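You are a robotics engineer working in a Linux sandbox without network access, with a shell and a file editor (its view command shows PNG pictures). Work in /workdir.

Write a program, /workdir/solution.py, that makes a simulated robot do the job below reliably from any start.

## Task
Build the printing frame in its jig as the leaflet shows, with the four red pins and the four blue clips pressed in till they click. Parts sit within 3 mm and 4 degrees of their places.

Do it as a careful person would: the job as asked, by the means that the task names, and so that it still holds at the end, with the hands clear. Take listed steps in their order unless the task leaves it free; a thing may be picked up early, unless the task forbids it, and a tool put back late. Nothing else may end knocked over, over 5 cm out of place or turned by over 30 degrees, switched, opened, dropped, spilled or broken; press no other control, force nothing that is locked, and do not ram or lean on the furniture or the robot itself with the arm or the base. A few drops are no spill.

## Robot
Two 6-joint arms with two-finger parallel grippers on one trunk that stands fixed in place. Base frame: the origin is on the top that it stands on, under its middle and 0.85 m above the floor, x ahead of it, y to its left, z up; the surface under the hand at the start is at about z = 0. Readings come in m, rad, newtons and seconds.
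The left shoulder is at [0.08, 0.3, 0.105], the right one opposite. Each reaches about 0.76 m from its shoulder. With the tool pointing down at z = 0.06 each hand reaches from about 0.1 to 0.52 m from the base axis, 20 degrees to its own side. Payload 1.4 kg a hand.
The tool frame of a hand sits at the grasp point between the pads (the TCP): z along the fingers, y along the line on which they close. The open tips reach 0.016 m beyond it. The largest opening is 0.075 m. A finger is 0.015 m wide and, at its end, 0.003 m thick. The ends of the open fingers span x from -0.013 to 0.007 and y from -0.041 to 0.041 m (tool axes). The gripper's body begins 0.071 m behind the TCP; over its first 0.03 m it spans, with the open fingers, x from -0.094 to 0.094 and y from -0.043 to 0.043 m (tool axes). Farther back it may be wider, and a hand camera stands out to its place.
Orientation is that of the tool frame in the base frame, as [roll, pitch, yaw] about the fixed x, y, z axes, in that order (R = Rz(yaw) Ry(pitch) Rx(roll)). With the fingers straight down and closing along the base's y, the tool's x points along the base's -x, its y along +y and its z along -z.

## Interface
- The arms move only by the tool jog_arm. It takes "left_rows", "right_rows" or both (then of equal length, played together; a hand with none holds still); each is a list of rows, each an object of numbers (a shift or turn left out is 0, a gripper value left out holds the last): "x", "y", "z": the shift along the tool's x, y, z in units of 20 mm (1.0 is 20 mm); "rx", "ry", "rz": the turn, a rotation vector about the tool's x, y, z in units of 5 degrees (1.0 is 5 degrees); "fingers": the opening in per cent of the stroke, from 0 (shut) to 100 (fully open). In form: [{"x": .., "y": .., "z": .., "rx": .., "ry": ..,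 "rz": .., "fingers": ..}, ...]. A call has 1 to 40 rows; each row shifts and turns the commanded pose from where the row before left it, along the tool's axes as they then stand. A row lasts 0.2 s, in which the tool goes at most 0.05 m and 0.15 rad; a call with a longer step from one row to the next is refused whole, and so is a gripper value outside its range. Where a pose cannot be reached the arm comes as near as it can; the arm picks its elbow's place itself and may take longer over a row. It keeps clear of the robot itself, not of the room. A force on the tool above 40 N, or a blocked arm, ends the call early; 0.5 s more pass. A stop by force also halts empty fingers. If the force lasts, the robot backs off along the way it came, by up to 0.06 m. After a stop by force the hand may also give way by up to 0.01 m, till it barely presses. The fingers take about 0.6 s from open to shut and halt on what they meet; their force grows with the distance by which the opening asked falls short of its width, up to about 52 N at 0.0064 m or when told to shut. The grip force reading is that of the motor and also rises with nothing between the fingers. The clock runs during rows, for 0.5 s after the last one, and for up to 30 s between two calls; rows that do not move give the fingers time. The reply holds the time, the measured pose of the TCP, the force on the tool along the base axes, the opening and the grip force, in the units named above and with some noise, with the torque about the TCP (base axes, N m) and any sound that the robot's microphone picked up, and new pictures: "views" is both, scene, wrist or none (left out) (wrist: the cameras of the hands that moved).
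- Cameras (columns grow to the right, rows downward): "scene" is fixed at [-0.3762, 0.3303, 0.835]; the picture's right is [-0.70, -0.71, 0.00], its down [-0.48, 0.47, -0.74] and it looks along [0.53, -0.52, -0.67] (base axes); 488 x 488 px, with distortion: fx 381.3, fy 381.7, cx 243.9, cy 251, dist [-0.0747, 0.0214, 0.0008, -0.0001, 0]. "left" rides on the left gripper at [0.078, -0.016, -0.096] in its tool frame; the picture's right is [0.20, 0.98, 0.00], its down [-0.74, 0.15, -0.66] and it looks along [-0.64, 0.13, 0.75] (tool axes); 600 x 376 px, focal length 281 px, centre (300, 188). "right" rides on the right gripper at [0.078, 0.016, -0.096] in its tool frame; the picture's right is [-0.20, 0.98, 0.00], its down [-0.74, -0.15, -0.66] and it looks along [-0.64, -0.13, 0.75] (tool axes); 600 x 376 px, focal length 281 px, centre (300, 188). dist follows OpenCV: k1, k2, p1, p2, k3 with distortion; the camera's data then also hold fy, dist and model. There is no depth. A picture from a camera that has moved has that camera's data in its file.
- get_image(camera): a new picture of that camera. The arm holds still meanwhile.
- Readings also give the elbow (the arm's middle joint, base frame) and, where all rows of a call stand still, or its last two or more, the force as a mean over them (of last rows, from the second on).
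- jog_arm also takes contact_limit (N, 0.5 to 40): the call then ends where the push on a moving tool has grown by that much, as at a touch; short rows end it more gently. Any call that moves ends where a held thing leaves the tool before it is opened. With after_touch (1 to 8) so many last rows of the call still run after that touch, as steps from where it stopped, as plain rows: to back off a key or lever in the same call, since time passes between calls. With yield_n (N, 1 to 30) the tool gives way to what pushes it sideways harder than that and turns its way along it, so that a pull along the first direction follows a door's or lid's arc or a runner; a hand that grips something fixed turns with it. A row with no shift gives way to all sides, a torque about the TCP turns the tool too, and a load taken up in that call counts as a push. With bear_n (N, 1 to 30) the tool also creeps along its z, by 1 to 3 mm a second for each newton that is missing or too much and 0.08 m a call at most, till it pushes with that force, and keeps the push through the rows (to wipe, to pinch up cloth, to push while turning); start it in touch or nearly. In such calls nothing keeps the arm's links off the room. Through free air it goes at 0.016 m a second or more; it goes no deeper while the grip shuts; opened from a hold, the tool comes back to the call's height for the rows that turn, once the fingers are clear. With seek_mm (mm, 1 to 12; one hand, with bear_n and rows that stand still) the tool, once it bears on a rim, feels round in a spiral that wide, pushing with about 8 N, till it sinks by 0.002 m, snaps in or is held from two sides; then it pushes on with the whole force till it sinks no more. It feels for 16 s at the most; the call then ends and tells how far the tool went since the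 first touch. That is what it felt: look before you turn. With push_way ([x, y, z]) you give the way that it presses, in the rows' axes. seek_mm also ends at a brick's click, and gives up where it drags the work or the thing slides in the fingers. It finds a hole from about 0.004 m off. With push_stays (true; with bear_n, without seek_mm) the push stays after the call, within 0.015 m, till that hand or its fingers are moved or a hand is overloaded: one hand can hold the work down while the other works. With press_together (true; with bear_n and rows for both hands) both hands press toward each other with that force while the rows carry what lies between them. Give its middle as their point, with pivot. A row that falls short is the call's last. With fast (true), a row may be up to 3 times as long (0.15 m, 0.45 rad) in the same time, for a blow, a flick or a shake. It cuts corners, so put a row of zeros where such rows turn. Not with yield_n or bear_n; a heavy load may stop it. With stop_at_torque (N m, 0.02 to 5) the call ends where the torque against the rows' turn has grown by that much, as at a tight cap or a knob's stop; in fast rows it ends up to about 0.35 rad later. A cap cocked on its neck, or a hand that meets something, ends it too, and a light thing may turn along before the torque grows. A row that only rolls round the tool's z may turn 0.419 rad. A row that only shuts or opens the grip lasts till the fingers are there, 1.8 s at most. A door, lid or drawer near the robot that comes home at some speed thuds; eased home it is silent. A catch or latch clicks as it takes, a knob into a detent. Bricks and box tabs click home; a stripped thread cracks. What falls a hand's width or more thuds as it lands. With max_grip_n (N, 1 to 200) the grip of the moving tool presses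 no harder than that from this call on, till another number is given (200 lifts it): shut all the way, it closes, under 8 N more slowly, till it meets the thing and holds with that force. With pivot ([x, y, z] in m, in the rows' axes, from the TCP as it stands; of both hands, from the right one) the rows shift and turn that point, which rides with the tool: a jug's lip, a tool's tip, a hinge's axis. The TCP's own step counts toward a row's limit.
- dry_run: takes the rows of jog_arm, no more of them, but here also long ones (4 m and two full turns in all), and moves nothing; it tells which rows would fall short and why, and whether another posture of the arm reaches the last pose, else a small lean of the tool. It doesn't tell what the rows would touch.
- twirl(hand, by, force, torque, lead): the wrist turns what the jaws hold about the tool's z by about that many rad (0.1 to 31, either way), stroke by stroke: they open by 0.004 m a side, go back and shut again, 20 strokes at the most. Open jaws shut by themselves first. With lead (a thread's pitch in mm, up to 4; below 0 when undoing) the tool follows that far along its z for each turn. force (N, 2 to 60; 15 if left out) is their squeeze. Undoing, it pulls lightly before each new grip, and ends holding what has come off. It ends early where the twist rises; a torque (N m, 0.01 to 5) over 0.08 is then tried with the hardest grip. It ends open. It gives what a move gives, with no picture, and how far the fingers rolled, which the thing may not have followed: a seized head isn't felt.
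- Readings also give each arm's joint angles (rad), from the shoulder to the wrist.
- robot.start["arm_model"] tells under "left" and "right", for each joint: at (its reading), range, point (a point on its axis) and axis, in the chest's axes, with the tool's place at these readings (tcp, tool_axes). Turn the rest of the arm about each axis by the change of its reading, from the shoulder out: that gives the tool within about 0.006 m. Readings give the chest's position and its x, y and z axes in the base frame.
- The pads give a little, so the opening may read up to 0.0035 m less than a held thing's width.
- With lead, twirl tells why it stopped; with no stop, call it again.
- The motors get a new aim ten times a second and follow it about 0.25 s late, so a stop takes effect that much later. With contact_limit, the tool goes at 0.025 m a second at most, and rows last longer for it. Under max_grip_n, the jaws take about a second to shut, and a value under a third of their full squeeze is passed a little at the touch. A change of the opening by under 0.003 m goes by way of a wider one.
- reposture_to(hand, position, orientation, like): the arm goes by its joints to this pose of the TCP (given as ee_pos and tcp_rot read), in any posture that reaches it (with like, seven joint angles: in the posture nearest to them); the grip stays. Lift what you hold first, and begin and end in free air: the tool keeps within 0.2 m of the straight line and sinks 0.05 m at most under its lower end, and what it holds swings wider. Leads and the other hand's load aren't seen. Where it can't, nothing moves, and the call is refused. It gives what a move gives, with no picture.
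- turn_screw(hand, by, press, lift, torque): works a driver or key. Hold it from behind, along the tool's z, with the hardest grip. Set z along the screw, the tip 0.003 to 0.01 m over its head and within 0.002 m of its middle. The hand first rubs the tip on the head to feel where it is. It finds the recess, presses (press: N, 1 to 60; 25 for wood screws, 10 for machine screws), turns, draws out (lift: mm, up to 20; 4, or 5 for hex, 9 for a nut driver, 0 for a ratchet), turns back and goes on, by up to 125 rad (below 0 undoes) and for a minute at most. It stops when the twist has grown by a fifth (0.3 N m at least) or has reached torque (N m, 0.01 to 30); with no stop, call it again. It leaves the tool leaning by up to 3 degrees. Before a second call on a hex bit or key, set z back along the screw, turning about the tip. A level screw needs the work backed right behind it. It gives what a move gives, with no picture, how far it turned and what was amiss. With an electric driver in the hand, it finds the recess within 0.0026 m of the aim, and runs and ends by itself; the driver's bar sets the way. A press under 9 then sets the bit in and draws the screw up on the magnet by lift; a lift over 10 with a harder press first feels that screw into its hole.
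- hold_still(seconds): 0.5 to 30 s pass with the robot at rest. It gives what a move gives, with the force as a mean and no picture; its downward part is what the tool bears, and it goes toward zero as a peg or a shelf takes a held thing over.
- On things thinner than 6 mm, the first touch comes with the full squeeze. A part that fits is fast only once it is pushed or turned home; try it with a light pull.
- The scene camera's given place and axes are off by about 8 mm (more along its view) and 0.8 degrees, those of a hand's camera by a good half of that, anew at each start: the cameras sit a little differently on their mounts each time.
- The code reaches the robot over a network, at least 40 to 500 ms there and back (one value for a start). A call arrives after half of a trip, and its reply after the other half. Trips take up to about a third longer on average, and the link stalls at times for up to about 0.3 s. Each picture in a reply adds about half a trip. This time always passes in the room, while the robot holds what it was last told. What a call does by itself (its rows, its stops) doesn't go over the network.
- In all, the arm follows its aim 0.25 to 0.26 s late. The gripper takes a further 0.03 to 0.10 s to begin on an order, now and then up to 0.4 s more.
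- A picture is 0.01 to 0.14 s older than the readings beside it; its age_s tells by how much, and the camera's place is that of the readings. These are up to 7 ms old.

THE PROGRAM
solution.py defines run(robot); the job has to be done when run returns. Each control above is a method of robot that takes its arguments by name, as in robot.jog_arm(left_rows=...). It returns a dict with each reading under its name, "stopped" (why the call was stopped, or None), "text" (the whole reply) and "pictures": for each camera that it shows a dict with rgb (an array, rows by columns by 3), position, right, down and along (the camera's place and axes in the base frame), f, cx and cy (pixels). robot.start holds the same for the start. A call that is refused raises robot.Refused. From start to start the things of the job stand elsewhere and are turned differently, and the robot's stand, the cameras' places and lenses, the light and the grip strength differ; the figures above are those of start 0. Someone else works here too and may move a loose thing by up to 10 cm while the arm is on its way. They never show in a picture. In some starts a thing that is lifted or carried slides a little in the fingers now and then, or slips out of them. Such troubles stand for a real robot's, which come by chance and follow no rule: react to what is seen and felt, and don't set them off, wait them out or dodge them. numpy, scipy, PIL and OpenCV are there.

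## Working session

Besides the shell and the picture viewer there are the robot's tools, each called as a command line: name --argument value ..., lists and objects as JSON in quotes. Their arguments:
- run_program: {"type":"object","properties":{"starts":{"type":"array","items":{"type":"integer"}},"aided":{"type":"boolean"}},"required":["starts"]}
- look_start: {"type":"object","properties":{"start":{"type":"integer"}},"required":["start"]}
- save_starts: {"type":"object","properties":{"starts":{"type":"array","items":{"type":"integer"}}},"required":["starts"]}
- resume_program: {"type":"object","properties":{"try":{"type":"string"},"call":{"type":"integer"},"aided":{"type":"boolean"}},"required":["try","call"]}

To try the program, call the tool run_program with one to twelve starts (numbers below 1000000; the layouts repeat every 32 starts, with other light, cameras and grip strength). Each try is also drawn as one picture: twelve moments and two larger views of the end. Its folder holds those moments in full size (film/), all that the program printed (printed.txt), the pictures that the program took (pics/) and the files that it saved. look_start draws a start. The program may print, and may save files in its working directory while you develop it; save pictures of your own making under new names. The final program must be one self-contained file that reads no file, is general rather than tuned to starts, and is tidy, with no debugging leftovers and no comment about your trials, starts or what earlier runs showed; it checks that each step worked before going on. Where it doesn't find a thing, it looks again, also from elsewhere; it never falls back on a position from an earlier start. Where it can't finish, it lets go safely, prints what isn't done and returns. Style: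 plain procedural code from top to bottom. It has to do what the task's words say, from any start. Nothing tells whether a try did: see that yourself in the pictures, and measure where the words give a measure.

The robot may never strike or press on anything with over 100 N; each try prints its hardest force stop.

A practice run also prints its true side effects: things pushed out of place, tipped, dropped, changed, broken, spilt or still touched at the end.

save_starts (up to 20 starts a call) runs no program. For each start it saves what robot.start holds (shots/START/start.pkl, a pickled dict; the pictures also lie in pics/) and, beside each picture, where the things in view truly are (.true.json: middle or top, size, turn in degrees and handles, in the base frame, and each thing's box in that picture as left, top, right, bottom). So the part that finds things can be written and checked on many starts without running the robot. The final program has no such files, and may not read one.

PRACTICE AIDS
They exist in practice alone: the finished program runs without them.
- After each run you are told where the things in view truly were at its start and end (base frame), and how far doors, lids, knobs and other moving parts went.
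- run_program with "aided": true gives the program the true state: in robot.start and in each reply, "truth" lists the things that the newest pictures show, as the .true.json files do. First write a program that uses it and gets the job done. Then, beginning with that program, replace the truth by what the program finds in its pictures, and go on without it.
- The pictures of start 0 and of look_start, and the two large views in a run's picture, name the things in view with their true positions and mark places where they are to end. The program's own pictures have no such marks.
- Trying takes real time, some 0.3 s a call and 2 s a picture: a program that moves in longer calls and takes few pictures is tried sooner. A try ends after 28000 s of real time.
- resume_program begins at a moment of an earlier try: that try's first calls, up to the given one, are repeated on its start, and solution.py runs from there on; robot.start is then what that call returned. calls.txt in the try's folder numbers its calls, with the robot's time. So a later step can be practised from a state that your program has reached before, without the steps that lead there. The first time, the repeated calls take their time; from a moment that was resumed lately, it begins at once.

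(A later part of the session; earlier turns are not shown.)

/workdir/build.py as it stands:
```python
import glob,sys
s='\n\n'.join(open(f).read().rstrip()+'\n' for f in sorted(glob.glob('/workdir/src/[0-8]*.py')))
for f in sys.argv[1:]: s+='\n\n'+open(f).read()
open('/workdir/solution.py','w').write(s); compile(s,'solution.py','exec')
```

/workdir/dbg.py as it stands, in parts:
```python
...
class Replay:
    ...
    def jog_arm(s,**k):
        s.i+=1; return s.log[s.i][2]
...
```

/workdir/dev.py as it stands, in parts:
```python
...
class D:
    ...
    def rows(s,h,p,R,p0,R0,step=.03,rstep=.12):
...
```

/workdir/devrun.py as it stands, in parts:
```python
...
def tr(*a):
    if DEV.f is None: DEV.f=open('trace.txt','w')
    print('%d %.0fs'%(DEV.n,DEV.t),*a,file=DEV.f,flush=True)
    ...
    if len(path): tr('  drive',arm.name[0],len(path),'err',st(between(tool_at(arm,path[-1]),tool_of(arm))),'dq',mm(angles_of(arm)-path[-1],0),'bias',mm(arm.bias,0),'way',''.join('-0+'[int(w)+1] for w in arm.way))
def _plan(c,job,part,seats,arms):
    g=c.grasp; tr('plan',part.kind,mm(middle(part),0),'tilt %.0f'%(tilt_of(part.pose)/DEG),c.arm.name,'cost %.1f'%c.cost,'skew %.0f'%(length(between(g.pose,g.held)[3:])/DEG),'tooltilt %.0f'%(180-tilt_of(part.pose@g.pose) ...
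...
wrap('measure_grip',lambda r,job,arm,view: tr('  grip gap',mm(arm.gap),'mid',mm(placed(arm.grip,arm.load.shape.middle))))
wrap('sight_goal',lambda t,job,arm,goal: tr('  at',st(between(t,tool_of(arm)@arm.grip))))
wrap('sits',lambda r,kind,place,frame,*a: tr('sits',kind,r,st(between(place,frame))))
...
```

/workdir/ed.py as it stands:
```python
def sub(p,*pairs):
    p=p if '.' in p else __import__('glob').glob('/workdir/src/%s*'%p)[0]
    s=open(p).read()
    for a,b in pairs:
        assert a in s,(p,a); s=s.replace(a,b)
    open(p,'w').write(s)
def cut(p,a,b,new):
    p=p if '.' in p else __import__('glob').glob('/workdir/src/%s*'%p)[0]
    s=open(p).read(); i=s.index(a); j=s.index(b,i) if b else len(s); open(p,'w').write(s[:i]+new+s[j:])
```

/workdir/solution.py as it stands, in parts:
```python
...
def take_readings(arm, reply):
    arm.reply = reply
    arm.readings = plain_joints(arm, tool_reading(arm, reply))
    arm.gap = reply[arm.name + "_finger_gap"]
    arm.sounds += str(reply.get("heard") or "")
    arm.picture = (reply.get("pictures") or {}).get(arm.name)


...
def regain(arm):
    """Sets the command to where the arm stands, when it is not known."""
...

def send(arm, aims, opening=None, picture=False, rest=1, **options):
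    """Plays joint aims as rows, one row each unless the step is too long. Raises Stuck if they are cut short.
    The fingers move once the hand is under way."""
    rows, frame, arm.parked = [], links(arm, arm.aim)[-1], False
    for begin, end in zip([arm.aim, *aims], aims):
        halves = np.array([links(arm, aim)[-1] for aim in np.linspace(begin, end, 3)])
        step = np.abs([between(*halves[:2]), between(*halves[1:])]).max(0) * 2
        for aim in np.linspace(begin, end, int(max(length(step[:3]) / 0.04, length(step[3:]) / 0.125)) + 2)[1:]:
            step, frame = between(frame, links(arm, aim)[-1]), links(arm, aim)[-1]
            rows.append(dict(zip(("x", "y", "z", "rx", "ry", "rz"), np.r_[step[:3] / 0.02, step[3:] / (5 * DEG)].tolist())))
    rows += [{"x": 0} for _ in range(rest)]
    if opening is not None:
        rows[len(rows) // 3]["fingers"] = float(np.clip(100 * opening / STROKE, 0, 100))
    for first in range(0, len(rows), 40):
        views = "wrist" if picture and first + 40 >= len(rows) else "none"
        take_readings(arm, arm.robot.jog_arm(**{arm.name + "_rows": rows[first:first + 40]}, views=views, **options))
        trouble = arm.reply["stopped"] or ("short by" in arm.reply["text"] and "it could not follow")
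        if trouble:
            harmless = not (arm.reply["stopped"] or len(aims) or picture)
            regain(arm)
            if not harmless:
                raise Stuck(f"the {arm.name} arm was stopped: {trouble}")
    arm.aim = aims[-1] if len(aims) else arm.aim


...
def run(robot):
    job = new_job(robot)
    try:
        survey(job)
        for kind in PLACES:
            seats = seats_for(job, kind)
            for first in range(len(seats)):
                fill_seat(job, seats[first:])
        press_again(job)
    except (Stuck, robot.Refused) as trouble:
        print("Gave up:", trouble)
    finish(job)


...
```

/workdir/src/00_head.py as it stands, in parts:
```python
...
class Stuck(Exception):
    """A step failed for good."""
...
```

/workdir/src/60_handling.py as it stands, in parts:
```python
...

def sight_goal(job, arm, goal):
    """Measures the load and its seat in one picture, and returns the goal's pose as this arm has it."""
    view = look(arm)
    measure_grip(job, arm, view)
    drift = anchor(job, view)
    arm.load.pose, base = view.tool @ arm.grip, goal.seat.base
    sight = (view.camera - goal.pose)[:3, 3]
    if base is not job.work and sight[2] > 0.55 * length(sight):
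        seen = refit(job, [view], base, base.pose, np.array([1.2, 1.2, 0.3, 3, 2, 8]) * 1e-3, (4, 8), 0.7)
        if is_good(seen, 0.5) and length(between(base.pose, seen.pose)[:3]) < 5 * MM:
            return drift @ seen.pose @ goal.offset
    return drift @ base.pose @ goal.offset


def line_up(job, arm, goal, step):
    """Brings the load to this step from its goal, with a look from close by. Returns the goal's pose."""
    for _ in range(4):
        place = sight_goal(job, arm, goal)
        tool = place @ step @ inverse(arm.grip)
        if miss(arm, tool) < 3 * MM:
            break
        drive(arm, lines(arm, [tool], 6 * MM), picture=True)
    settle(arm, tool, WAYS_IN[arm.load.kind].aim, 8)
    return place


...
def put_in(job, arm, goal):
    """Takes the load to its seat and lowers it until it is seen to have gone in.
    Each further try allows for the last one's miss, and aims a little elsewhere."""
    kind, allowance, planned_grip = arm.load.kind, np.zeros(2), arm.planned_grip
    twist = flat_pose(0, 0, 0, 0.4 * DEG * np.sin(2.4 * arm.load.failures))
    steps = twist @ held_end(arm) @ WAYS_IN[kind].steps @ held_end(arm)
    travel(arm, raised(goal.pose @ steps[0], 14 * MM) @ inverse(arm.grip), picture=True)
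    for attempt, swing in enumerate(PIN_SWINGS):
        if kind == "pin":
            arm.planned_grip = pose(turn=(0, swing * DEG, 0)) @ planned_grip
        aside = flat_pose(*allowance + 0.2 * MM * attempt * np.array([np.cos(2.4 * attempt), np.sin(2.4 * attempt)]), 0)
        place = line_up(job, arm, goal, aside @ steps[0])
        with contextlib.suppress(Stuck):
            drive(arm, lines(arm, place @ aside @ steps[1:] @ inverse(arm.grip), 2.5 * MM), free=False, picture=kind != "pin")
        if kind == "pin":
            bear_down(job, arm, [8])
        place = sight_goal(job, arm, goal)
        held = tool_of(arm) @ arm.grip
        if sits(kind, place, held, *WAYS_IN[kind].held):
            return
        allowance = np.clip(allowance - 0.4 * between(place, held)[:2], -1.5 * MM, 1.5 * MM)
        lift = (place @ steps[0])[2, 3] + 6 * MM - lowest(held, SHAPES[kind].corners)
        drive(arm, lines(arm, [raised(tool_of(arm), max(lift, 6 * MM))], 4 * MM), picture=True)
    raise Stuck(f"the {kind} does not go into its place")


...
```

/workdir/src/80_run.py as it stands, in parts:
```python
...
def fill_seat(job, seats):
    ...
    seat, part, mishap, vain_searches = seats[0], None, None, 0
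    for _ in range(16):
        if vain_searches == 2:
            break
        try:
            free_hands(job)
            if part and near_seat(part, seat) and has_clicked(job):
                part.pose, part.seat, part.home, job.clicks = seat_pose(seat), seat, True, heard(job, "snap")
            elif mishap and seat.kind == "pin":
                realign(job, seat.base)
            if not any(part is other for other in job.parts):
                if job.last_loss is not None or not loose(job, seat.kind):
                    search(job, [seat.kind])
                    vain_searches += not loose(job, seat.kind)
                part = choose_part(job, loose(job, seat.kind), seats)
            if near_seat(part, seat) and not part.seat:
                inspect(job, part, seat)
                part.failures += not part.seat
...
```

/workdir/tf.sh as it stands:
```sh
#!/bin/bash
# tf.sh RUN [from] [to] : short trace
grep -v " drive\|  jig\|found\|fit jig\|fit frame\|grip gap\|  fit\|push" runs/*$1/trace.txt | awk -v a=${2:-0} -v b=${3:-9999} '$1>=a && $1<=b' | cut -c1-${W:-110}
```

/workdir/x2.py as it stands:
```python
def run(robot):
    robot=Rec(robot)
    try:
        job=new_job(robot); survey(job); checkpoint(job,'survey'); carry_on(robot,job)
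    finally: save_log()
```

```bash
cd /workdir; cat > e2.py <<'EOF'
from ed import *
sub('60',
('''def sight_goal(job, arm, goal):
    """Measures the load and its seat in one picture, and returns the goal's pose as this arm has it."""
''','''def sight_goal(job, arm, goal, wary=False):
    """Measures the load and its seat in one picture, and returns the goal's pose as this arm has it.
    When wary, it does not go on if the bar that takes the load should show and is not found."""
'''),
('''            return drift @ seen.pose @ goal.offset
''','''            return drift @ seen.pose @ goal.offset
        if wary:
            raise Stuck(f"the {base.kind} is no longer where it was")
'''),
('''def line_up(job, arm, goal, step):''','''def line_up(job, arm, goal, step, wary):'''),
('''        place = sight_goal(job, arm, goal)
        tool = place @ step''','''        place = sight_goal(job, arm, goal, wary)
        tool = place @ step'''),
('''line_up(job, arm, goal, aside @ steps[0])''','''line_up(job, arm, goal, aside @ steps[0], wary=attempt > 0)'''),
)
sub('80',
('''            elif mishap and seat.kind == "pin":
''','''            elif seat.kind == "pin" and (mishap or not (part and part.seat)):
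'''))
EOF
python3 e2.py; sed -n '/^def realign/,/^def press_again/p' src/80_run.py; for s in 163 173; do W=150 ./tf.sh 030_start$s | grep -B7 -A7 "STUCK" | grep -v "  at"; echo; done
```

```text
def realign(job, bar):
    """Looks whether a short bar has been dragged off the long bars' holes, and if so slides it back."""
    seat = min(seats_for(job, bar.kind), key=lambda seat: length((seat_pose(seat) - bar.pose)[:3, 3]))
    for _ in range(2):
        with contextlib.suppress(Stuck):
            inspect(job, bar, seat)
            if bar.seat:
                return
            slide_back(job, bar, seat)
        free_hands(job)


def fill_seat(job, seats):
    """Gets a part home in the first of these seats, trying anew after mishaps."""
    seat, part, mishap, vain_searches = seats[0], None, None, 0
    for _ in range(16):
        if vain_searches == 2:
            break
        try:
            free_hands(job)
            if part and near_seat(part, seat) and has_clicked(job):
                part.pose, part.seat, part.home, job.clicks = seat_pose(seat), seat, True, heard(job, "snap")
            elif seat.kind == "pin" and (mishap or not (part and part.seat)):
                realign(job, seat.base)
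            if not any(part is other for other in job.parts):
                if job.last_loss is not None or not loose(job, seat.kind):
                    search(job, [seat.kind])
                    vain_searches += not loose(job, seat.kind)
                part = choose_part(job, loose(job, seat.kind), seats)
            if near_seat(part, seat) and not part.seat:
                inspect(job, part, seat)
                part.failures += not part.seat
            if part.home:
                return
            if part.seat:
                press(job, part, seat)
            else:
                move_part(job, part, seat)
        except (Stuck, job.arms[0].robot.Refused) as trouble:
            mishap = trouble
            for arm in job.arms:
                arm.setbacks.append(tool_of(arm))
            if part:
                part.failures += 1
                if not (part.seat or near_seat(part, seat)):
                    if part.failures % 3 == 0:
                        lose(job, part)
                    part = None
    raise Stuck(mishap or f"the {seat.kind} does not stay in its place")


def press_again(job):
128 506s sits short bar True -0.5 -0.1 -0.4 | 0.5 0.3 -0.1
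130 509s sits short bar True -0.6 -0.2 -1.0 | 0.2 0.3 -0.0
130 509s CHECKPOINT short bar
130 509s plan pin 178 255 17 tilt 180 left cost 18.5 skew 0 tooltilt 35 open 34 1746
135 536s plan pin 178 255 18 tilt 178 left cost 17.4 skew 0 tooltilt 33 open 34 1746
142 552s STUCK something is in the way of the left hand
150 580s sits short bar True -0.0 1.1 -0.3 | 0.5 -0.0 -0.3
150 580s plan pin 219 217 9 tilt 90 right cost 8.8 skew 0 tooltilt 36 open 34 18
152 594s plan pin 222 217 7 tilt 76 right cost 5.7 skew 0 tooltilt 31 open 34 18
157 603s goal 391 -269 27 seat
--
286 879s plan pin 170 -4 13 tilt 108 right cost 21.1 skew 30 tooltilt 29 open 26 306
291 907s plan pin 172 2 9 tilt 90 right cost 8.3 skew 0 tooltilt 36 open 34 18
292 912s plan pin 172 1 9 tilt 90 right cost 8.0 skew 0 tooltilt 36 open 34 18
297 920s goal 224 -39 27 seat
304 938s SHORT ched as far as the arm can: row 2 (row 2: the arm would meet the robot's body; short by 0.007 m and 0.035 rad)
305 939s STUCK the right arm was stopped: it could not follow
306 940s sits pin True -0.1 -1.0 0.5 | -0.5 -0.2 -0.5
308 943s sits pin True -1.5 -3.7 0.5 | -0.2 0.2 -101.9
308 943s press right tilt 12
320 966s sits pin True -0.2 -1.8 -3.2 | -0.7 -0.3 -101.9
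320 966s STUCK the pin did not click
323 978s sits short bar True -0.1 -0.7 -0.4 | 0.1 -0.2 -0.9
326 992s sits pin True 0.5 -0.1 -2.4 | 0.1 -1.1 -101.0
326 992s press right tilt 12
330 1000s SOUND snap
332 1004s CHECKPOINT pin
332 1004s plan mesh 425 140 17 tilt 0 left cost 2.4 skew 0 tooltilt 10 open 28 2
336 1024s plan mesh 426 140 16 tilt 0 left cost 1.9 skew 0 tooltilt 10 open 28 2

219 745s sits pin False 1.0 3.1 14.2 | 1.2 -0.5 0.2
225 758s sits pin False 1.6 -2.4 13.3 | -0.7 -0.3 0.1
226 761s STUCK the pin does not go into its place
234 794s sits short bar False -0.5 -3.4 -1.1 | 0.4 0.2 2.8
234 794s plan short bar 329 -270 27 tilt 0 right cost 1.8 skew 0 tooltilt 0 open 46 1
242 810s SLID
247 829s sits short bar True -1.2 0.8 -1.0 | 0.6 0.2 -0.3
247 829s plan pin 187 24 16 tilt 1 right cost 1.2 skew 0 tooltilt 1 open 34 18
248 835s plan pin 187 24 15 tilt 0 right cost 0.9 skew 0 tooltilt 0 open 34 18
258 853s goal 244 -265 27 seat
--
312 998s CHECKPOINT pin
312 998s plan pin 266 219 11 tilt 51 left cost 7.7 skew 0 tooltilt 24 open 34 18
314 1009s plan pin 266 220 12 tilt 51 left cost 6.8 skew 0 tooltilt 24 open 34 18
321 1022s goal 248 -36 27 seat
326 1038s SHORT ached as far as the arm can: row 1 (row 1: the arm would meet the robot's body; short by 0.019 m and 0.07 rad)
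327 1039s STUCK the left arm was stopped: it could not follow
328 1040s sits pin True -1.4 -1.0 6.5 | -0.9 -0.0 0.2
330 1044s sits pin True 1.2 0.6 6.4 | -0.5 0.4 -119.6
330 1044s press left tilt 12
335 1057s SOUND snap
337 1062s CHECKPOINT pin
337 1062s plan mesh 425 118 16 tilt 0 left cost 1.9 skew 0 tooltilt 10 open 28 2
--
348 1094s sits mesh True 1.4 -0.2 2.1 | -1.2 1.0 0.2
357 1131s sits mesh True -0.1 -0.7 0.3 | 0.0 -0.1 -0.1
357 1131s CHECKPOINT mesh
357 1131s plan clip 559 -498 13 tilt 9 right cost 9.3 skew 0 tooltilt 29 open 75 2
358 1139s plan clip 566 -501 18 tilt 8 right cost 8.9 skew 0 tooltilt 31 open 75 2
359 1142s plan clip 560 -499 11 tilt 9 right cost 9.1 skew 0 tooltilt 29 open 75 2
367 1157s STUCK something is in the way of the right hand
369 1160s plan clip 549 -604 13 tilt 12 right cost 12.4 skew 22 tooltilt 33 open 50 866
370 1166s plan clip 553 -607 14 tilt 13 right cost 13.4 skew 22 tooltilt 33 open 45 866
371 1172s plan clip 550 -605 12 tilt 13 right cost 12.6 skew 34 tooltilt 30 open 60 866
372 1177s plan clip 552 -606 13 tilt 13 right cost 12.7 skew 34 tooltilt 31 open 60 866
381 1196s goal 412 -202 42 seat
```

```bash
cd /workdir; python3 build.py devrun.py x2.py; du -sh runs; df -h . | tail -1
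```

```text
3.6G	runs
/dev/vda        252G  5.1G   77G   7% /
```

run_program --starts '[192,193,196,200,208,213,214,216]' --aided true

```text
start 192: the program crashed; ended at 383 s after 66 calls; force stops 0; side effects: fr long0 is still touched; picture: runs/031_start192/film.png
truly, at the start (base frame, m): long frame bar middle [0.211, -0.46, 0.024], turned -90.0 degrees; short frame bar middle [0.314, -0.593, 0.02], turned 93.0 degrees; long frame bar middle [0.263, -0.46, 0.024], turned 90.0 degrees; short frame bar middle [0.415, -0.419, 0.02], turned 0.0 degrees; yellow mesh panel middle [0.427, 0.145, 0.016], turned -90.0 degrees; red corner pin middle [0.515, 0.01, 0.017], turned -23.0 degrees; blue mesh clip middle [0.056, -0.473, 0.005], turned 9.0 degrees; red corner pin middle [0.226, 0.195, 0.017], turned 17.0 degrees; blue mesh clip middle [0.566, -0.559, 0.006], turned 61.0 degrees; red corner pin middle [0.327, 0.112, 0.025], turned 28.0 degrees; blue mesh clip middle [0.413, -0.52, 0.013], turned -63.0 degrees; red corner pin middle [0.243, 0.229, 0.017], turned -179.0 degrees; blue mesh clip middle [0.433, -0.609, 0.011], turned -122.0 degrees; mesh panel board middle [0.387, 0.145, 0.016], turned -90.0 degrees; front panel of the first station middle [0.127, -0.782, 0.0], its own corners [[0.088, -0.624, 0.0], [0.084, -0.925, 0.0], [0.19, -0.949, 0.0], [0.202, -0.63, 0.0]], 100% lying open; sample screen middle [0.425, 0.47, 0.013], turned -90.0 degrees
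truly, at the end (base frame, m): long frame bar middle [0.398, -0.149, 0.059], turned 90.0 degrees; short frame bar middle [0.314, -0.593, 0.02], turned 93.0 degrees; long frame bar middle [0.263, -0.46, 0.024], turned 90.0 degrees; short frame bar middle [0.415, -0.419, 0.02], turned 0.0 degrees; yellow mesh panel middle [0.427, 0.145, 0.016], turned -90.0 degrees; red corner pin middle [0.515, 0.01, 0.017], turned -23.0 degrees; blue mesh clip middle [0.056, -0.473, 0.005], turned 9.0 degrees; red corner pin middle [0.226, 0.195, 0.017], turned 17.0 degrees; blue mesh clip middle [0.566, -0.559, 0.006], turned 61.0 degrees; red corner pin middle [0.324, 0.207, 0.017], turned -147.0 degrees; red corner pin middle [0.243, 0.229, 0.017], turned -179.0 degrees; frame jig middle [0.312, -0.15, 0.013], turned -90.0 degrees; small squeegee middle [0.237, 0.47, 0.034], turned -90.0 degrees; printing frame leaflet middle [0.655, -0.041, 0.133], turned -90.0 degrees; mesh panel board middle [0.387, 0.145, 0.016], turned -90.0 degrees; frame bar board middle [0.351, -0.46, 0.004], turned -90.0 degrees
truly, parts that move: first near wing screw turns from 0 (shut) to 180 (open) degrees: 0 at the start, 0 to 0 on the way, 0 at the end
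Traceback (most recent call last):
  File "solution.py", line 2065, in run
    job=new_job(robot); survey(job); checkpoint(job,'survey'); carry_on(robot,job)
                                                               ~~~~~~~~^^^^^^^^^^^
  File "solution.py", line 2055, in carry_on
    fill_seat(job,seats); seats=seats[1:]; checkpoint(job,kind,seats)
    ~~~~~~~~~^^^^^^^^^^^
  File "solution.py", line 1915, in fill_seat
    move_part(job, part, seat)
    ~~~~~~~~~^^^^^^^^^^^^^^^^^
  File "solution.py", line 1866, in move_part
    (put_in if goal.seat else put_down)(job, arm, goal)
    ~~~~~~~~~~~~~~~~~~~~~~~~~~~~~~~~~~~^^^^^^^^^^^^^^^^
  File "solution.py", line 1715, in put_in
    place = line_up(job, arm, goal, aside @ steps[0], wary=attempt > 0)
  File "solution.py", line 1672, in line_up
    place = sight_goal(job, arm, goal, wary)
  File "solution.py", line 2017, in g
    r=f(*a,**k); after(r,*a,**k); return r
                 ~~~~~^^^^^^^^^^
TypeError: <lambda>() takes 4 positional arguments but 5 were given

start 193: the program crashed; ended at 361 s after 61 calls; force stops 0; side effects: fr long0 is still touched; picture: runs/031_start193/film.png
truly, at the start (base frame, m): long frame bar middle [0.197, -0.364, 0.024], turned -93.0 degrees; short frame bar middle [0.405, -0.269, 0.02], turned 177.0 degrees; long frame bar middle [0.248, -0.366, 0.024], turned 87.0 degrees; short frame bar middle [0.452, -0.327, 0.02], turned 4.0 degrees; yellow mesh panel middle [0.427, 0.245, 0.016], turned -90.0 degrees; red corner pin middle [0.215, 0.338, 0.017], turned -152.0 degrees; blue mesh clip middle [0.532, -0.498, 0.009], turned 11.0 degrees; red corner pin middle [0.225, 0.214, 0.017], turned -35.0 degrees; blue mesh clip middle [0.343, -0.451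, 0.013], turned -8.0 degrees; red corner pin middle [0.18, 0.184, 0.017], turned -108.0 degrees; blue mesh clip middle [0.464, -0.431, 0.013], turned 164.0 degrees; blue mesh clip middle [0.624, -0.369, 0.005], turned -26.0 degrees; mesh panel board middle [0.387, 0.245, 0.016], turned -90.0 degrees; front panel of the first station middle [0.127, -0.682, 0.0], its own corners [[0.088, -0.524, 0.0], [0.084, -0.825, 0.0], [0.19, -0.849, 0.0], [0.202, -0.53, 0.0]], 100% lying open; middle panel of the first station middle [0.29, -0.697, 0.0], its own corners [[0.25, -0.541, 0.0], [0.247, -0.84, 0.0], [0.351, -0.86, 0.0], [0.364, -0.55, 0.0]], 100% lying open; back panel of the first station middle [0.446, -0.701, 0.0], its own corners [[0.406, -0.548, 0.0], [0.403, -0.844, 0.0], [0.508, -0.861, 0.0], [0.517, -0.557, 0.0]], 100% lying open
truly, at the end (base frame, m): long frame bar middle [0.395, -0.05, 0.058], turned 90.0 degrees; short frame bar middle [0.405, -0.269, 0.02], turned 177.0 degrees; long frame bar middle [0.248, -0.366, 0.024], turned 87.0 degrees; short frame bar middle [0.452, -0.327, 0.02], turned 4.0 degrees; yellow mesh panel middle [0.427, 0.245, 0.016], turned -90.0 degrees; red corner pin middle [0.215, 0.338, 0.017], turned -152.0 degrees; red corner pin middle [0.225, 0.214, 0.017], turned -35.0 degrees; red corner pin middle [0.18, 0.184, 0.017], turned -108.0 degrees; red corner pin middle [0.529, 0.213, 0.017], turned 54.0 degrees; blue mesh clip middle [0.624, -0.369, 0.005], turned -26.0 degrees; frame jig middle [0.312, -0.05, 0.013], turned -90.0 degrees; small squeegee middle [0.237, 0.57, 0.034], turned -90.0 degrees; printing frame leaflet middle [0.652, 0.06, 0.133], turned -90.0 degrees; mesh panel board middle [0.387, 0.245, 0.016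], turned -90.0 degrees; frame bar board middle [0.336, -0.37, 0.004], turned -93.0 degrees; fabric panel middle [0.67, -0.242, 0.0], its own corners [[0.527, -0.289, 0.0], [0.816, -0.279, 0.0], [0.812, -0.169, 0.0], [0.523, -0.179, 0.0]], 100% lying open
Traceback (most recent call last):
  File "solution.py", line 2065, in run
    job=new_job(robot); survey(job); checkpoint(job,'survey'); carry_on(robot,job)
                                                               ~~~~~~~~^^^^^^^^^^^
  File "solution.py", line 2055, in carry_on
    fill_seat(job,seats); seats=seats[1:]; checkpoint(job,kind,seats)
    ~~~~~~~~~^^^^^^^^^^^
  File "solution.py", line 1915, in fill_seat
    move_part(job, part, seat)
    ~~~~~~~~~^^^^^^^^^^^^^^^^^
  File "solution.py", line 1866, in move_part
    (put_in if goal.seat else put_down)(job, arm, goal)
    ~~~~~~~~~~~~~~~~~~~~~~~~~~~~~~~~~~~^^^^^^^^^^^^^^^^
  File "solution.py", line 1715, in put_in
    place = line_up(job, arm, goal, aside @ steps[0], wary=attempt > 0)
  File "solution.py", line 1672, in line_up
    place = sight_goal(job, arm, goal, wary)
  File "solution.py", line 2017, in g
    r=f(*a,**k); after(r,*a,**k); return r
                 ~~~~~^^^^^^^^^^
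TypeError: <lambda>() takes 4 positional arguments but 5 were given

start 196: the program crashed; ended at 365 s after 62 calls; force stops 0; side effects: fr long0 is still touched; picture: runs/031_start196/film.png
truly, at the start (base frame, m): long frame bar middle [0.211, -0.46, 0.024], turned -90.0 degrees; short frame bar middle [0.415, -0.355, 0.02], turned -180.0 degrees; long frame bar middle [0.396, -0.579, 0.024], turned 86.0 degrees; short frame bar middle [0.415, -0.419, 0.02], turned 0.0 degrees; yellow mesh panel middle [0.427, 0.145, 0.016], turned -90.0 degrees; red corner pin middle [0.214, 0.05, 0.017], turned -7.0 degrees; blue mesh clip middle [0.331, -0.525, 0.013], turned -90.0 degrees; red corner pin middle [0.218, 0.182, 0.017], turned -146.0 degrees; blue mesh clip middle [0.059, -0.512, 0.005], turned -56.0 degrees; red corner pin middle [0.162, -0.005, 0.017], turned -116.0 degrees; blue mesh clip middle [0.496, -0.609, 0.01], turned 138.0 degrees; red corner pin middle [0.457, -0.067, 0.017], turned -165.0 degrees; blue mesh clip middle [0.55, -0.527, 0.009], turned 139.0 degrees; mesh panel board middle [0.387, 0.145, 0.016], turned -90.0 degrees; front panel of the first station middle [0.127, -0.782, 0.0], its own corners [[0.088, -0.624, 0.0], [0.084, -0.925, 0.0], [0.19, -0.949, 0.0], [0.202, -0.63, 0.0]], 100% lying open; sample screen middle [0.425, 0.47, 0.013], turned -90.0 degrees
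truly, at the end (base frame, m): long frame bar middle [0.397, -0.148, 0.062], turned 90.0 degrees; short frame bar middle [0.415, -0.355, 0.02], turned 180.0 degrees; long frame bar middle [0.396, -0.579, 0.024], turned 86.0 degrees; short frame bar middle [0.415, -0.419, 0.02], turned 0.0 degrees; yellow mesh panel middle [0.427, 0.145, 0.016], turned -90.0 degrees; red corner pin middle [0.214, 0.05, 0.017], turned -7.0 degrees; blue mesh clip middle [0.331, -0.525, 0.013], turned -90.0 degrees; red corner pin middle [0.218, 0.182, 0.017], turned -146.0 degrees; blue mesh clip middle [0.059, -0.512, 0.005], turned -56.0 degrees; red corner pin middle [0.162, -0.005, 0.017], turned -116.0 degrees; blue mesh clip middle [0.496, -0.609, 0.01], turned 138.0 degrees; red corner pin middle [0.457, -0.067, 0.017], turned -165.0 degrees; blue mesh clip middle [0.55, -0.527, 0.009], turned 139.0 degrees; frame jig middle [0.312, -0.15, 0.013], turned -90.0 degrees; printing frame leaflet middle [0.652, -0.044, 0.133], turned -89.0 degrees; small squeegee middle [0.237, 0.47, 0.034], turned -90.0 degrees
truly, parts that move: first near wing screw turns from 0 (shut) to 180 (open) degrees: 0 at the start, 0 to 0 on the way, 0 at the end; first near register stop slides from -40 (shut) to 40 (open) mm: 0 at the start, 0 to 0 on the way, 0 at the end
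Traceback (most recent call last):
  File "solution.py", line 2065, in run
    job=new_job(robot); survey(job); checkpoint(job,'survey'); carry_on(robot,job)
                                                               ~~~~~~~~^^^^^^^^^^^
  File "solution.py", line 2055, in carry_on
    fill_seat(job,seats); seats=seats[1:]; checkpoint(job,kind,seats)
    ~~~~~~~~~^^^^^^^^^^^
  File "solution.py", line 1915, in fill_seat
    move_part(job, part, seat)
    ~~~~~~~~~^^^^^^^^^^^^^^^^^
  File "solution.py", line 1866, in move_part
    (put_in if goal.seat else put_down)(job, arm, goal)
    ~~~~~~~~~~~~~~~~~~~~~~~~~~~~~~~~~~~^^^^^^^^^^^^^^^^
  File "solution.py", line 1715, in put_in
    place = line_up(job, arm, goal, aside @ steps[0], wary=attempt > 0)
  File "solution.py", line 1672, in line_up
    place = sight_goal(job, arm, goal, wary)
  File "solution.py", line 2017, in g
    r=f(*a,**k); after(r,*a,**k); return r
                 ~~~~~^^^^^^^^^^
TypeError: <lambda>() takes 4 positional arguments but 5 were given

start 200: the program crashed; ended at 391 s after 66 calls; force stops 0; side effects: fr long0 is still touched; picture: runs/031_start200/film.png
truly, at the start (base frame, m): long frame bar middle [0.211, -0.36, 0.024], turned -90.0 degrees; short frame bar middle [0.515, -0.246, 0.02], turned 10.0 degrees; long frame bar middle [0.263, -0.36, 0.024], turned 90.0 degrees; short frame bar middle [0.33, -0.308, 0.02], turned 85.0 degrees; yellow mesh panel middle [0.427, 0.245, 0.016], turned -90.0 degrees; red corner pin middle [0.46, 0.036, 0.017], turned 166.0 degrees; blue mesh clip middle [0.417, -0.412, 0.013], turned 149.0 degrees; red corner pin middle [0.17, 0.241, 0.017], turned 150.0 degrees; blue mesh clip middle [0.661, -0.359, 0.005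], turned 30.0 degrees; red corner pin middle [0.512, 0.095, 0.017], turned 50.0 degrees; blue mesh clip middle [0.155, -0.354, 0.005], turned 90.0 degrees; red corner pin middle [0.525, 0.034, 0.017], turned 22.0 degrees; blue mesh clip middle [0.536, -0.48, 0.011], turned -143.0 degrees; mesh panel board middle [0.387, 0.245, 0.016], turned -90.0 degrees; front panel of the first station middle [0.127, -0.682, 0.0], its own corners [[0.088, -0.524, 0.0], [0.084, -0.825, 0.0], [0.19, -0.849, 0.0], [0.202, -0.53, 0.0]], 100% lying open; middle panel of the first station middle [0.29, -0.697, 0.0], its own corners [[0.25, -0.541, 0.0], [0.247, -0.84, 0.0], [0.351, -0.86, 0.0], [0.364, -0.55, 0.0]], 100% lying open
truly, at the end (base frame, m): long frame bar middle [0.396, -0.048, 0.057], turned 90.0 degrees; short frame bar middle [0.515, -0.246, 0.02], turned 10.0 degrees; long frame bar middle [0.263, -0.36, 0.024], turned 90.0 degrees; short frame bar middle [0.33, -0.308, 0.02], turned 85.0 degrees; yellow mesh panel middle [0.427, 0.245, 0.016], turned -90.0 degrees; red corner pin middle [0.46, 0.036, 0.017], turned 166.0 degrees; red corner pin middle [0.17, 0.241, 0.017], turned 150.0 degrees; blue mesh clip middle [0.661, -0.359, 0.005], turned 30.0 degrees; red corner pin middle [0.512, 0.095, 0.017], turned 50.0 degrees; red corner pin middle [0.525, 0.034, 0.017], turned 22.0 degrees; blue mesh clip middle [0.536, -0.48, 0.011], turned -143.0 degrees; frame jig middle [0.312, -0.05, 0.013], turned -90.0 degrees; small squeegee middle [0.237, 0.57, 0.034], turned -90.0 degrees; printing frame leaflet middle [0.652, 0.06, 0.133], turned -90.0 degrees; mesh panel board middle [0.387, 0.245, 0.016], turned -90.0 degrees; frame bar board middle [0.351, -0.36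, 0.004], turned -90.0 degrees
Traceback (most recent call last):
  File "solution.py", line 2065, in run
    job=new_job(robot); survey(job); checkpoint(job,'survey'); carry_on(robot,job)
                                                               ~~~~~~~~^^^^^^^^^^^
  File "solution.py", line 2055, in carry_on
    fill_seat(job,seats); seats=seats[1:]; checkpoint(job,kind,seats)
    ~~~~~~~~~^^^^^^^^^^^
  File "solution.py", line 1915, in fill_seat
    move_part(job, part, seat)
    ~~~~~~~~~^^^^^^^^^^^^^^^^^
  File "solution.py", line 1866, in move_part
    (put_in if goal.seat else put_down)(job, arm, goal)
    ~~~~~~~~~~~~~~~~~~~~~~~~~~~~~~~~~~~^^^^^^^^^^^^^^^^
  File "solution.py", line 1715, in put_in
    place = line_up(job, arm, goal, aside @ steps[0], wary=attempt > 0)
  File "solution.py", line 1672, in line_up
    place = sight_goal(job, arm, goal, wary)
  File "solution.py", line 2017, in g
    r=f(*a,**k); after(r,*a,**k); return r
                 ~~~~~^^^^^^^^^^
TypeError: <lambda>() takes 4 positional arguments but 5 were given

start 208: the program crashed; ended at 375 s after 65 calls; force stops 0; side effects: fr long1 is still touched; picture: runs/031_start208/film.png
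truly, at the start (base frame, m): long frame bar middle [0.211, -0.56, 0.024], turned -90.0 degrees; short frame bar middle [0.415, -0.455, 0.02], turned -180.0 degrees; long frame bar middle [0.257, -0.618, 0.024], turned -91.0 degrees; short frame bar middle [0.415, -0.519, 0.02], turned 0.0 degrees; yellow mesh panel middle [0.427, 0.045, 0.016], turned -90.0 degrees; red corner pin middle [0.254, 0.139, 0.025], turned 174.0 degrees; blue mesh clip middle [0.131, -0.574, 0.005], turned 169.0 degrees; red corner pin middle [0.192, 0.087, 0.017], turned 156.0 degrees; blue mesh clip middle [0.37, -0.727, 0.005], turned 47.0 degrees; red corner pin middle [0.478, -0.142, 0.017], turned 61.0 degrees; red corner pin middle [0.213, 0.005, 0.017], turned -100.0 degrees; blue mesh clip middle [0.351, -0.599, 0.013], turned 16.0 degrees; sample screen middle [0.425, 0.37, 0.013], turned -90.0 degrees; frame jig middle [0.312, -0.25, 0.013], turned -90.0 degrees; small squeegee middle [0.237, 0.37, 0.034], turned -90.0 degrees; mesh panel board middle [0.387, 0.045, 0.016], turned -90.0 degrees
truly, at the end (base frame, m): long frame bar middle [0.211, -0.56, 0.024], turned -90.0 degrees; short frame bar middle [0.415, -0.455, 0.02], turned 180.0 degrees; long frame bar middle [0.396, -0.249, 0.055], turned 90.0 degrees; short frame bar middle [0.415, -0.519, 0.02], turned 0.0 degrees; yellow mesh panel middle [0.427, 0.045, 0.016], turned -90.0 degrees; red corner pin middle [0.254, 0.139, 0.025], turned 174.0 degrees; blue mesh clip middle [0.131, -0.574, 0.005], turned 169.0 degrees; red corner pin middle [0.192, 0.087, 0.017], turned 156.0 degrees; blue mesh clip middle [0.37, -0.727, 0.005], turned 47.0 degrees; red corner pin middle [0.478, -0.142, 0.017], turned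 61.0 degrees; red corner pin middle [0.213, 0.005, 0.017], turned -100.0 degrees; frame jig middle [0.312, -0.25, 0.013], turned -90.0 degrees; printing frame leaflet middle [0.659, -0.139, 0.133], turned -92.0 degrees; mesh panel board middle [0.387, 0.045, 0.016], turned -90.0 degrees; frame bar board middle [0.351, -0.56, 0.004], turned -90.0 degrees; small squeegee middle [0.237, 0.37, 0.034], turned -90.0 degrees
Traceback (most recent call last):
  File "solution.py", line 2065, in run
    job=new_job(robot); survey(job); checkpoint(job,'survey'); carry_on(robot,job)
                                                               ~~~~~~~~^^^^^^^^^^^
  File "solution.py", line 2055, in carry_on
    fill_seat(job,seats); seats=seats[1:]; checkpoint(job,kind,seats)
    ~~~~~~~~~^^^^^^^^^^^
  File "solution.py", line 1915, in fill_seat
    move_part(job, part, seat)
    ~~~~~~~~~^^^^^^^^^^^^^^^^^
  File "solution.py", line 1866, in move_part
    (put_in if goal.seat else put_down)(job, arm, goal)
    ~~~~~~~~~~~~~~~~~~~~~~~~~~~~~~~~~~~^^^^^^^^^^^^^^^^
  File "solution.py", line 1715, in put_in
    place = line_up(job, arm, goal, aside @ steps[0], wary=attempt > 0)
  File "solution.py", line 1672, in line_up
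    place = sight_goal(job, arm, goal, wary)
  File "solution.py", line 2017, in g
    r=f(*a,**k); after(r,*a,**k); return r
                 ~~~~~^^^^^^^^^^
TypeError: <lambda>() takes 4 positional arguments but 5 were given

start 213: the program crashed; ended at 400 s after 67 calls; force stops 0; side effects: fr long0 is still touched; picture: runs/031_start213/film.png
truly, at the start (base frame, m): long frame bar middle [0.142, -0.527, 0.021], turned 58.0 degrees; short frame bar middle [0.415, -0.355, 0.02], turned -180.0 degrees; long frame bar middle [0.263, -0.46, 0.024], turned 90.0 degrees; short frame bar middle [0.415, -0.419, 0.02], turned 0.0 degrees; yellow mesh panel middle [0.427, 0.145, 0.016], turned -90.0 degrees; blue mesh clip middle [0.497, -0.613, 0.01], turned -47.0 degrees; red corner pin middle [0.158, -0.035, 0.017], turned -65.0 degrees; blue mesh clip middle [0.359, -0.588, 0.013], turned -113.0 degrees; red corner pin middle [0.18, 0.097, 0.017], turned 178.0 degrees; blue mesh clip middle [0.391, -0.52, 0.013], turned 8.0 degrees; red corner pin middle [0.528, -0.033, 0.017], turned 129.0 degrees; blue mesh clip middle [0.52, -0.532, 0.013], turned 171.0 degrees; mesh panel board middle [0.387, 0.145, 0.016], turned -90.0 degrees; front panel of the first station middle [0.127, -0.782, 0.0], its own corners [[0.088, -0.624, 0.0], [0.084, -0.925, 0.0], [0.19, -0.949, 0.0], [0.202, -0.63, 0.0]], 100% lying open; sample screen middle [0.425, 0.47, 0.013], turned -90.0 degrees; middle panel of the first station middle [0.29, -0.797, 0.0], its own corners [[0.25, -0.641, 0.0], [0.247, -0.94, 0.0], [0.351, -0.96, 0.0], [0.364, -0.65, 0.0]], 100% lying open
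truly, at the end (base frame, m): long frame bar middle [0.395, -0.152, 0.058], turned 90.0 degrees; short frame bar middle [0.415, -0.355, 0.02], turned 180.0 degrees; long frame bar middle [0.263, -0.46, 0.024], turned 90.0 degrees; short frame bar middle [0.415, -0.419, 0.02], turned 0.0 degrees; yellow mesh panel middle [0.427, 0.145, 0.016], turned -90.0 degrees; red corner pin middle [0.199, 0.214, 0.017], turned -29.0 degrees; blue mesh clip middle [0.497, -0.613, 0.01], turned -47.0 degrees; red corner pin middle [0.158, -0.035, 0.017], turned -65.0 degrees; red corner pin middle [0.18, 0.097, 0.017], turned 178.0 degrees; blue mesh clip middle [0.391, -0.52, 0.013], turned 8.0 degrees; red corner pin middle [0.528, -0.033, 0.017], turned 129.0 degrees; blue mesh clip middle [0.52, -0.532, 0.013], turned 171.0 degrees; frame jig middle [0.312, -0.15, 0.013], turned -90.0 degrees; small squeegee middle [0.237, 0.47, 0.034], turned -90.0 degrees; printing frame leaflet middle [0.66, -0.035, 0.133], turned -89.0 degrees; mesh panel board middle [0.387, 0.145, 0.016], turned -90.0 degrees
truly, parts that move: first near register stop slides from -40 (shut) to 40 (open) mm: 0 at the start, 0 to 0 on the way, 0 at the end
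Traceback (most recent call last):
  File "solution.py", line 2065, in run
    job=new_job(robot); survey(job); checkpoint(job,'survey'); carry_on(robot,job)
                                                               ~~~~~~~~^^^^^^^^^^^
  File "solution.py", line 2055, in carry_on
    fill_seat(job,seats); seats=seats[1:]; checkpoint(job,kind,seats)
    ~~~~~~~~~^^^^^^^^^^^
  File "solution.py", line 1915, in fill_seat
    move_part(job, part, seat)
    ~~~~~~~~~^^^^^^^^^^^^^^^^^
  File "solution.py", line 1866, in move_part
    (put_in if goal.seat else put_down)(job, arm, goal)
    ~~~~~~~~~~~~~~~~~~~~~~~~~~~~~~~~~~~^^^^^^^^^^^^^^^^
  File "solution.py", line 1715, in put_in
    place = line_up(job, arm, goal, aside @ steps[0], wary=attempt > 0)
  File "solution.py", line 1672, in line_up
    place = sight_goal(job, arm, goal, wary)
  File "solution.py", line 2017, in g
    r=f(*a,**k); after(r,*a,**k); return r
                 ~~~~~^^^^^^^^^^
TypeError: <lambda>() takes 4 positional arguments but 5 were given

start 214: the program crashed; ended at 362 s after 63 calls; force stops 0; side effects: fr long0 is still touched; picture: runs/031_start214/film.png
truly, at the start (base frame, m): long frame bar middle [0.211, -0.36, 0.024], turned -90.0 degrees; short frame bar middle [0.415, -0.255, 0.02], turned -180.0 degrees; long frame bar middle [0.263, -0.36, 0.024], turned 90.0 degrees; short frame bar middle [0.438, -0.506, 0.017], turned -180.0 degrees; yellow mesh panel middle [0.431, 0.246, 0.016], turned -90.0 degrees; red corner pin middle [0.33, 0.345, 0.025], turned -72.0 degrees; blue mesh clip middle [0.466, -0.386, 0.013], turned 100.0 degrees; red corner pin middle [0.128, -0.016, 0.017], turned 24.0 degrees; blue mesh clip middle [0.399, -0.4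, 0.013], turned -174.0 degrees; red corner pin middle [0.249, 0.176, 0.017], turned 112.0 degrees; blue mesh clip middle [0.576, -0.363, 0.005], turned 165.0 degrees; red corner pin middle [0.493, 0.015, 0.017], turned 56.0 degrees; blue mesh clip middle [0.503, -0.456, 0.013], turned -2.0 degrees; mesh panel board middle [0.391, 0.246, 0.016], turned -90.0 degrees; frame bar board middle [0.351, -0.36, 0.004], turned -90.0 degrees; frame jig middle [0.312, -0.05, 0.013], turned -90.0 degrees
truly, at the end (base frame, m): long frame bar middle [0.397, -0.051, 0.058], turned 90.0 degrees; short frame bar middle [0.415, -0.255, 0.02], turned 180.0 degrees; long frame bar middle [0.263, -0.36, 0.024], turned 90.0 degrees; short frame bar middle [0.438, -0.506, 0.017], turned -180.0 degrees; yellow mesh panel middle [0.431, 0.246, 0.016], turned -90.0 degrees; red corner pin middle [0.33, 0.345, 0.025], turned -72.0 degrees; blue mesh clip middle [0.466, -0.386, 0.013], turned 100.0 degrees; red corner pin middle [0.128, -0.016, 0.017], turned 24.0 degrees; blue mesh clip middle [0.399, -0.4, 0.013], turned -174.0 degrees; red corner pin middle [0.249, 0.176, 0.017], turned 112.0 degrees; blue mesh clip middle [0.576, -0.363, 0.005], turned 165.0 degrees; red corner pin middle [0.493, 0.015, 0.017], turned 56.0 degrees; blue mesh clip middle [0.503, -0.456, 0.013], turned -2.0 degrees; frame jig middle [0.312, -0.05, 0.013], turned -90.0 degrees; small squeegee middle [0.237, 0.57, 0.034], turned -90.0 degrees; printing frame leaflet middle [0.642, 0.047, 0.133], turned -90.0 degrees
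Traceback (most recent call last):
  File "solution.py", line 2065, in run
    job=new_job(robot); survey(job); checkpoint(job,'survey'); carry_on(robot,job)
                                                               ~~~~~~~~^^^^^^^^^^^
  File "solution.py", line 2055, in carry_on
    fill_seat(job,seats); seats=seats[1:]; checkpoint(job,kind,seats)
    ~~~~~~~~~^^^^^^^^^^^
  File "solution.py", line 1915, in fill_seat
    move_part(job, part, seat)
    ~~~~~~~~~^^^^^^^^^^^^^^^^^
  File "solution.py", line 1866, in move_part
    (put_in if goal.seat else put_down)(job, arm, goal)
    ~~~~~~~~~~~~~~~~~~~~~~~~~~~~~~~~~~~^^^^^^^^^^^^^^^^
  File "solution.py", line 1715, in put_in
    place = line_up(job, arm, goal, aside @ steps[0], wary=attempt > 0)
  File "solution.py", line 1672, in line_up
    place = sight_goal(job, arm, goal, wary)
  File "solution.py", line 2017, in g
    r=f(*a,**k); after(r,*a,**k); return r
                 ~~~~~^^^^^^^^^^
TypeError: <lambda>() takes 4 positional arguments but 5 were given

start 216: the program crashed; ended at 356 s after 63 calls; force stops 0; side effects: fr long0 is still touched; picture: runs/031_start216/film.png
truly, at the start (base frame, m): long frame bar middle [0.211, -0.36, 0.024], turned -90.0 degrees; short frame bar middle [0.415, -0.255, 0.02], turned 180.0 degrees; long frame bar middle [0.263, -0.36, 0.024], turned 90.0 degrees; short frame bar middle [0.415, -0.319, 0.02], turned 0.0 degrees; yellow mesh panel middle [0.427, 0.245, 0.016], turned -90.0 degrees; red corner pin middle [0.222, 0.329, 0.017], turned 17.0 degrees; blue mesh clip middle [0.32, -0.478, 0.013], turned 143.0 degrees; red corner pin middle [0.528, 0.05, 0.017], turned 67.0 degrees; blue mesh clip middle [0.432, -0.491, 0.013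], turned -175.0 degrees; red corner pin middle [0.193, 0.218, 0.017], turned -100.0 degrees; blue mesh clip middle [0.342, -0.376, 0.013], turned 159.0 degrees; red corner pin middle [0.454, 0.096, 0.017], turned -61.0 degrees; mesh panel board middle [0.387, 0.245, 0.016], turned -90.0 degrees; front panel of the first station middle [0.127, -0.682, 0.0], its own corners [[0.088, -0.524, 0.0], [0.084, -0.825, 0.0], [0.19, -0.849, 0.0], [0.202, -0.53, 0.0]], 100% lying open; middle panel of the first station middle [0.29, -0.697, 0.0], its own corners [[0.25, -0.541, 0.0], [0.247, -0.84, 0.0], [0.351, -0.86, 0.0], [0.364, -0.55, 0.0]], 100% lying open; back panel of the first station middle [0.446, -0.701, 0.0], its own corners [[0.406, -0.548, 0.0], [0.403, -0.844, 0.0], [0.508, -0.861, 0.0], [0.517, -0.557, 0.0]], 100% lying open
truly, at the end (base frame, m): long frame bar middle [0.399, -0.05, 0.062], turned 90.0 degrees; short frame bar middle [0.415, -0.255, 0.02], turned -180.0 degrees; long frame bar middle [0.263, -0.36, 0.024], turned 90.0 degrees; short frame bar middle [0.415, -0.319, 0.02], turned 0.0 degrees; yellow mesh panel middle [0.427, 0.245, 0.016], turned -90.0 degrees; red corner pin middle [0.222, 0.329, 0.017], turned 17.0 degrees; blue mesh clip middle [0.32, -0.478, 0.013], turned 143.0 degrees; red corner pin middle [0.528, 0.05, 0.017], turned 67.0 degrees; blue mesh clip middle [0.432, -0.491, 0.013], turned -175.0 degrees; red corner pin middle [0.193, 0.218, 0.017], turned -100.0 degrees; blue mesh clip middle [0.342, -0.376, 0.013], turned 159.0 degrees; red corner pin middle [0.454, 0.096, 0.017], turned -61.0 degrees; blue mesh clip middle [0.497, -0.384, 0.013], turned -123.0 degrees; frame jig middle [0.312, -0.05, 0.013], turned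 -90.0 degrees; small squeegee middle [0.237, 0.57, 0.034], turned -90.0 degrees; printing frame leaflet middle [0.659, 0.065, 0.133], turned -89.0 degrees
Traceback (most recent call last):
  File "solution.py", line 2065, in run
    job=new_job(robot); survey(job); checkpoint(job,'survey'); carry_on(robot,job)
                                                               ~~~~~~~~^^^^^^^^^^^
  File "solution.py", line 2055, in carry_on
    fill_seat(job,seats); seats=seats[1:]; checkpoint(job,kind,seats)
    ~~~~~~~~~^^^^^^^^^^^
  File "solution.py", line 1915, in fill_seat
    move_part(job, part, seat)
    ~~~~~~~~~^^^^^^^^^^^^^^^^^
  File "solution.py", line 1866, in move_part
    (put_in if goal.seat else put_down)(job, arm, goal)
    ~~~~~~~~~~~~~~~~~~~~~~~~~~~~~~~~~~~^^^^^^^^^^^^^^^^
  File "solution.py", line 1715, in put_in
    place = line_up(job, arm, goal, aside @ steps[0], wary=attempt > 0)
  File "solution.py", line 1672, in line_up
    place = sight_goal(job, arm, goal, wary)
  File "solution.py", line 2017, in g
    r=f(*a,**k); after(r,*a,**k); return r
                 ~~~~~^^^^^^^^^^
TypeError: <lambda>() takes 4 positional arguments but 5 were given
```

```bash
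cd /workdir; cat > e2.py <<'EOF'
from ed import *
sub('devrun.py',("lambda t,job,arm,goal: tr('  at'","lambda t,job,arm,goal,*a,**k: tr('  at'"),
("def _plan(c,job,part,seats,arms):","def _plan(c,job,part,seats,arms,**k):"))
sub('25',
('''        take_readings(arm, arm.robot.jog_arm(**{arm.name + "_rows": rows[first:first + 40]}, views=views, **options))
        trouble = arm.reply["stopped"] or ("short by" in arm.reply["text"] and "it could not follow")
        if trouble:
            harmless = not (arm.reply["stopped"] or len(aims) or picture)
            regain(arm)
            if not harmless:
                raise Stuck(f"the {arm.name} arm was stopped: {trouble}")
''','''        try:
            take_readings(arm, arm.robot.jog_arm(**{arm.name + "_rows": rows[first:first + 40]}, views=views))
            stopped, short = arm.reply["stopped"], "short by" in arm.reply["text"]
        except arm.robot.Refused as refusal:
            stopped, short = f"refused: {refusal}", False
        if stopped or short:
            regain(arm)
        if stopped or short and (len(aims) or picture):
            raise Stuck(f"the {arm.name} arm did not get there ({stopped or 'out of its range'})")
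'''),
("def send(arm, aims, opening=None, picture=False, rest=1, **options):","def send(arm, aims, opening=None, picture=False, rest=1):"))
sub('80',
("except (Stuck, job.arms[0].robot.Refused) as trouble:\n            mishap","except (Stuck, ValueError) as trouble:\n            mishap"),
("except (Stuck, job.arms[0].robot.Refused) as trouble:","except Stuck as trouble:"),
("except (Stuck, robot.Refused) as trouble:","except (Stuck, ValueError) as trouble:"))
EOF
python3 e2.py; grep -n "options" src/*.py | grep -v "^src/60.*option" | head -20; grep -n "Refused" src/*.py; rm -rf runs/031_*; python3 build.py devrun.py x2.py; python3 - <<'EOF'
import ast,builtins
src=open('/workdir/solution.py').read(); tree=ast.parse(src)
defs={n.name:n for n in tree.body if isinstance(n,ast.FunctionDef)}
import re
for m in re.finditer(r"wrap\('(\w+)',(lambda [^:]*|_\w+)",src):
    f,a=m.groups(); print(f,[x.arg for x in defs[f].args.args],'<-',a if a.startswith('lambda') else ast.unparse(defs[a].args))
EOF
```

```text
src/25_motion.py:84:def drive(arm, path, free=True, **options):
src/25_motion.py:96:    send(arm, aims[1:], **options)
src/25_motion.py:134:def arrive(arm, tool, path, leeway, free=True, **options):
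src/25_motion.py:136:    drive(arm, path, free, **options)
src/25_motion.py:174:def travel(arm, tool, **options):
src/25_motion.py:182:    drive(arm, path + line(arm, tool_at(arm, end), tool), **options)
src/25_motion.py:53:    except arm.robot.Refused:
src/25_motion.py:75:        except arm.robot.Refused as refusal:
look ['arm'] <- v, arm
refit ['job', 'views', 'part', 'guess', 'doubt', 'reaches', 'enough'] <- s, job, views, part, guess, *a, **k
drive ['arm', 'path', 'free'] <- r, arm, path, *a, **k
plan ['job', 'part', 'seat', 'arms', 'tight'] <- c, job, part, seats, arms, **k
measure_grip ['job', 'arm', 'view'] <- lambda r,job,arm,view
sight_goal ['job', 'arm', 'goal', 'wary'] <- lambda t,job,arm,goal,*a,**k
sits ['kind', 'place', 'frame', 'leeway', 'depth'] <- lambda r,kind,place,frame,*a
plan_press ['job', 'part'] <- lambda r,job,part
best_goal ['job', 'arm', 'seat', 'course'] <- lambda g,job,arm,seats,c
send ['arm', 'aims', 'opening', 'picture', 'rest'] <- r, arm, aims, **k
survey ['job'] <- lambda r,job
sight_jig ['view', 'guess'] <- lambda s,view,guess
calibrate ['job', 'arm', 'jig_doubt'] <- lambda r,job,arm,d
```

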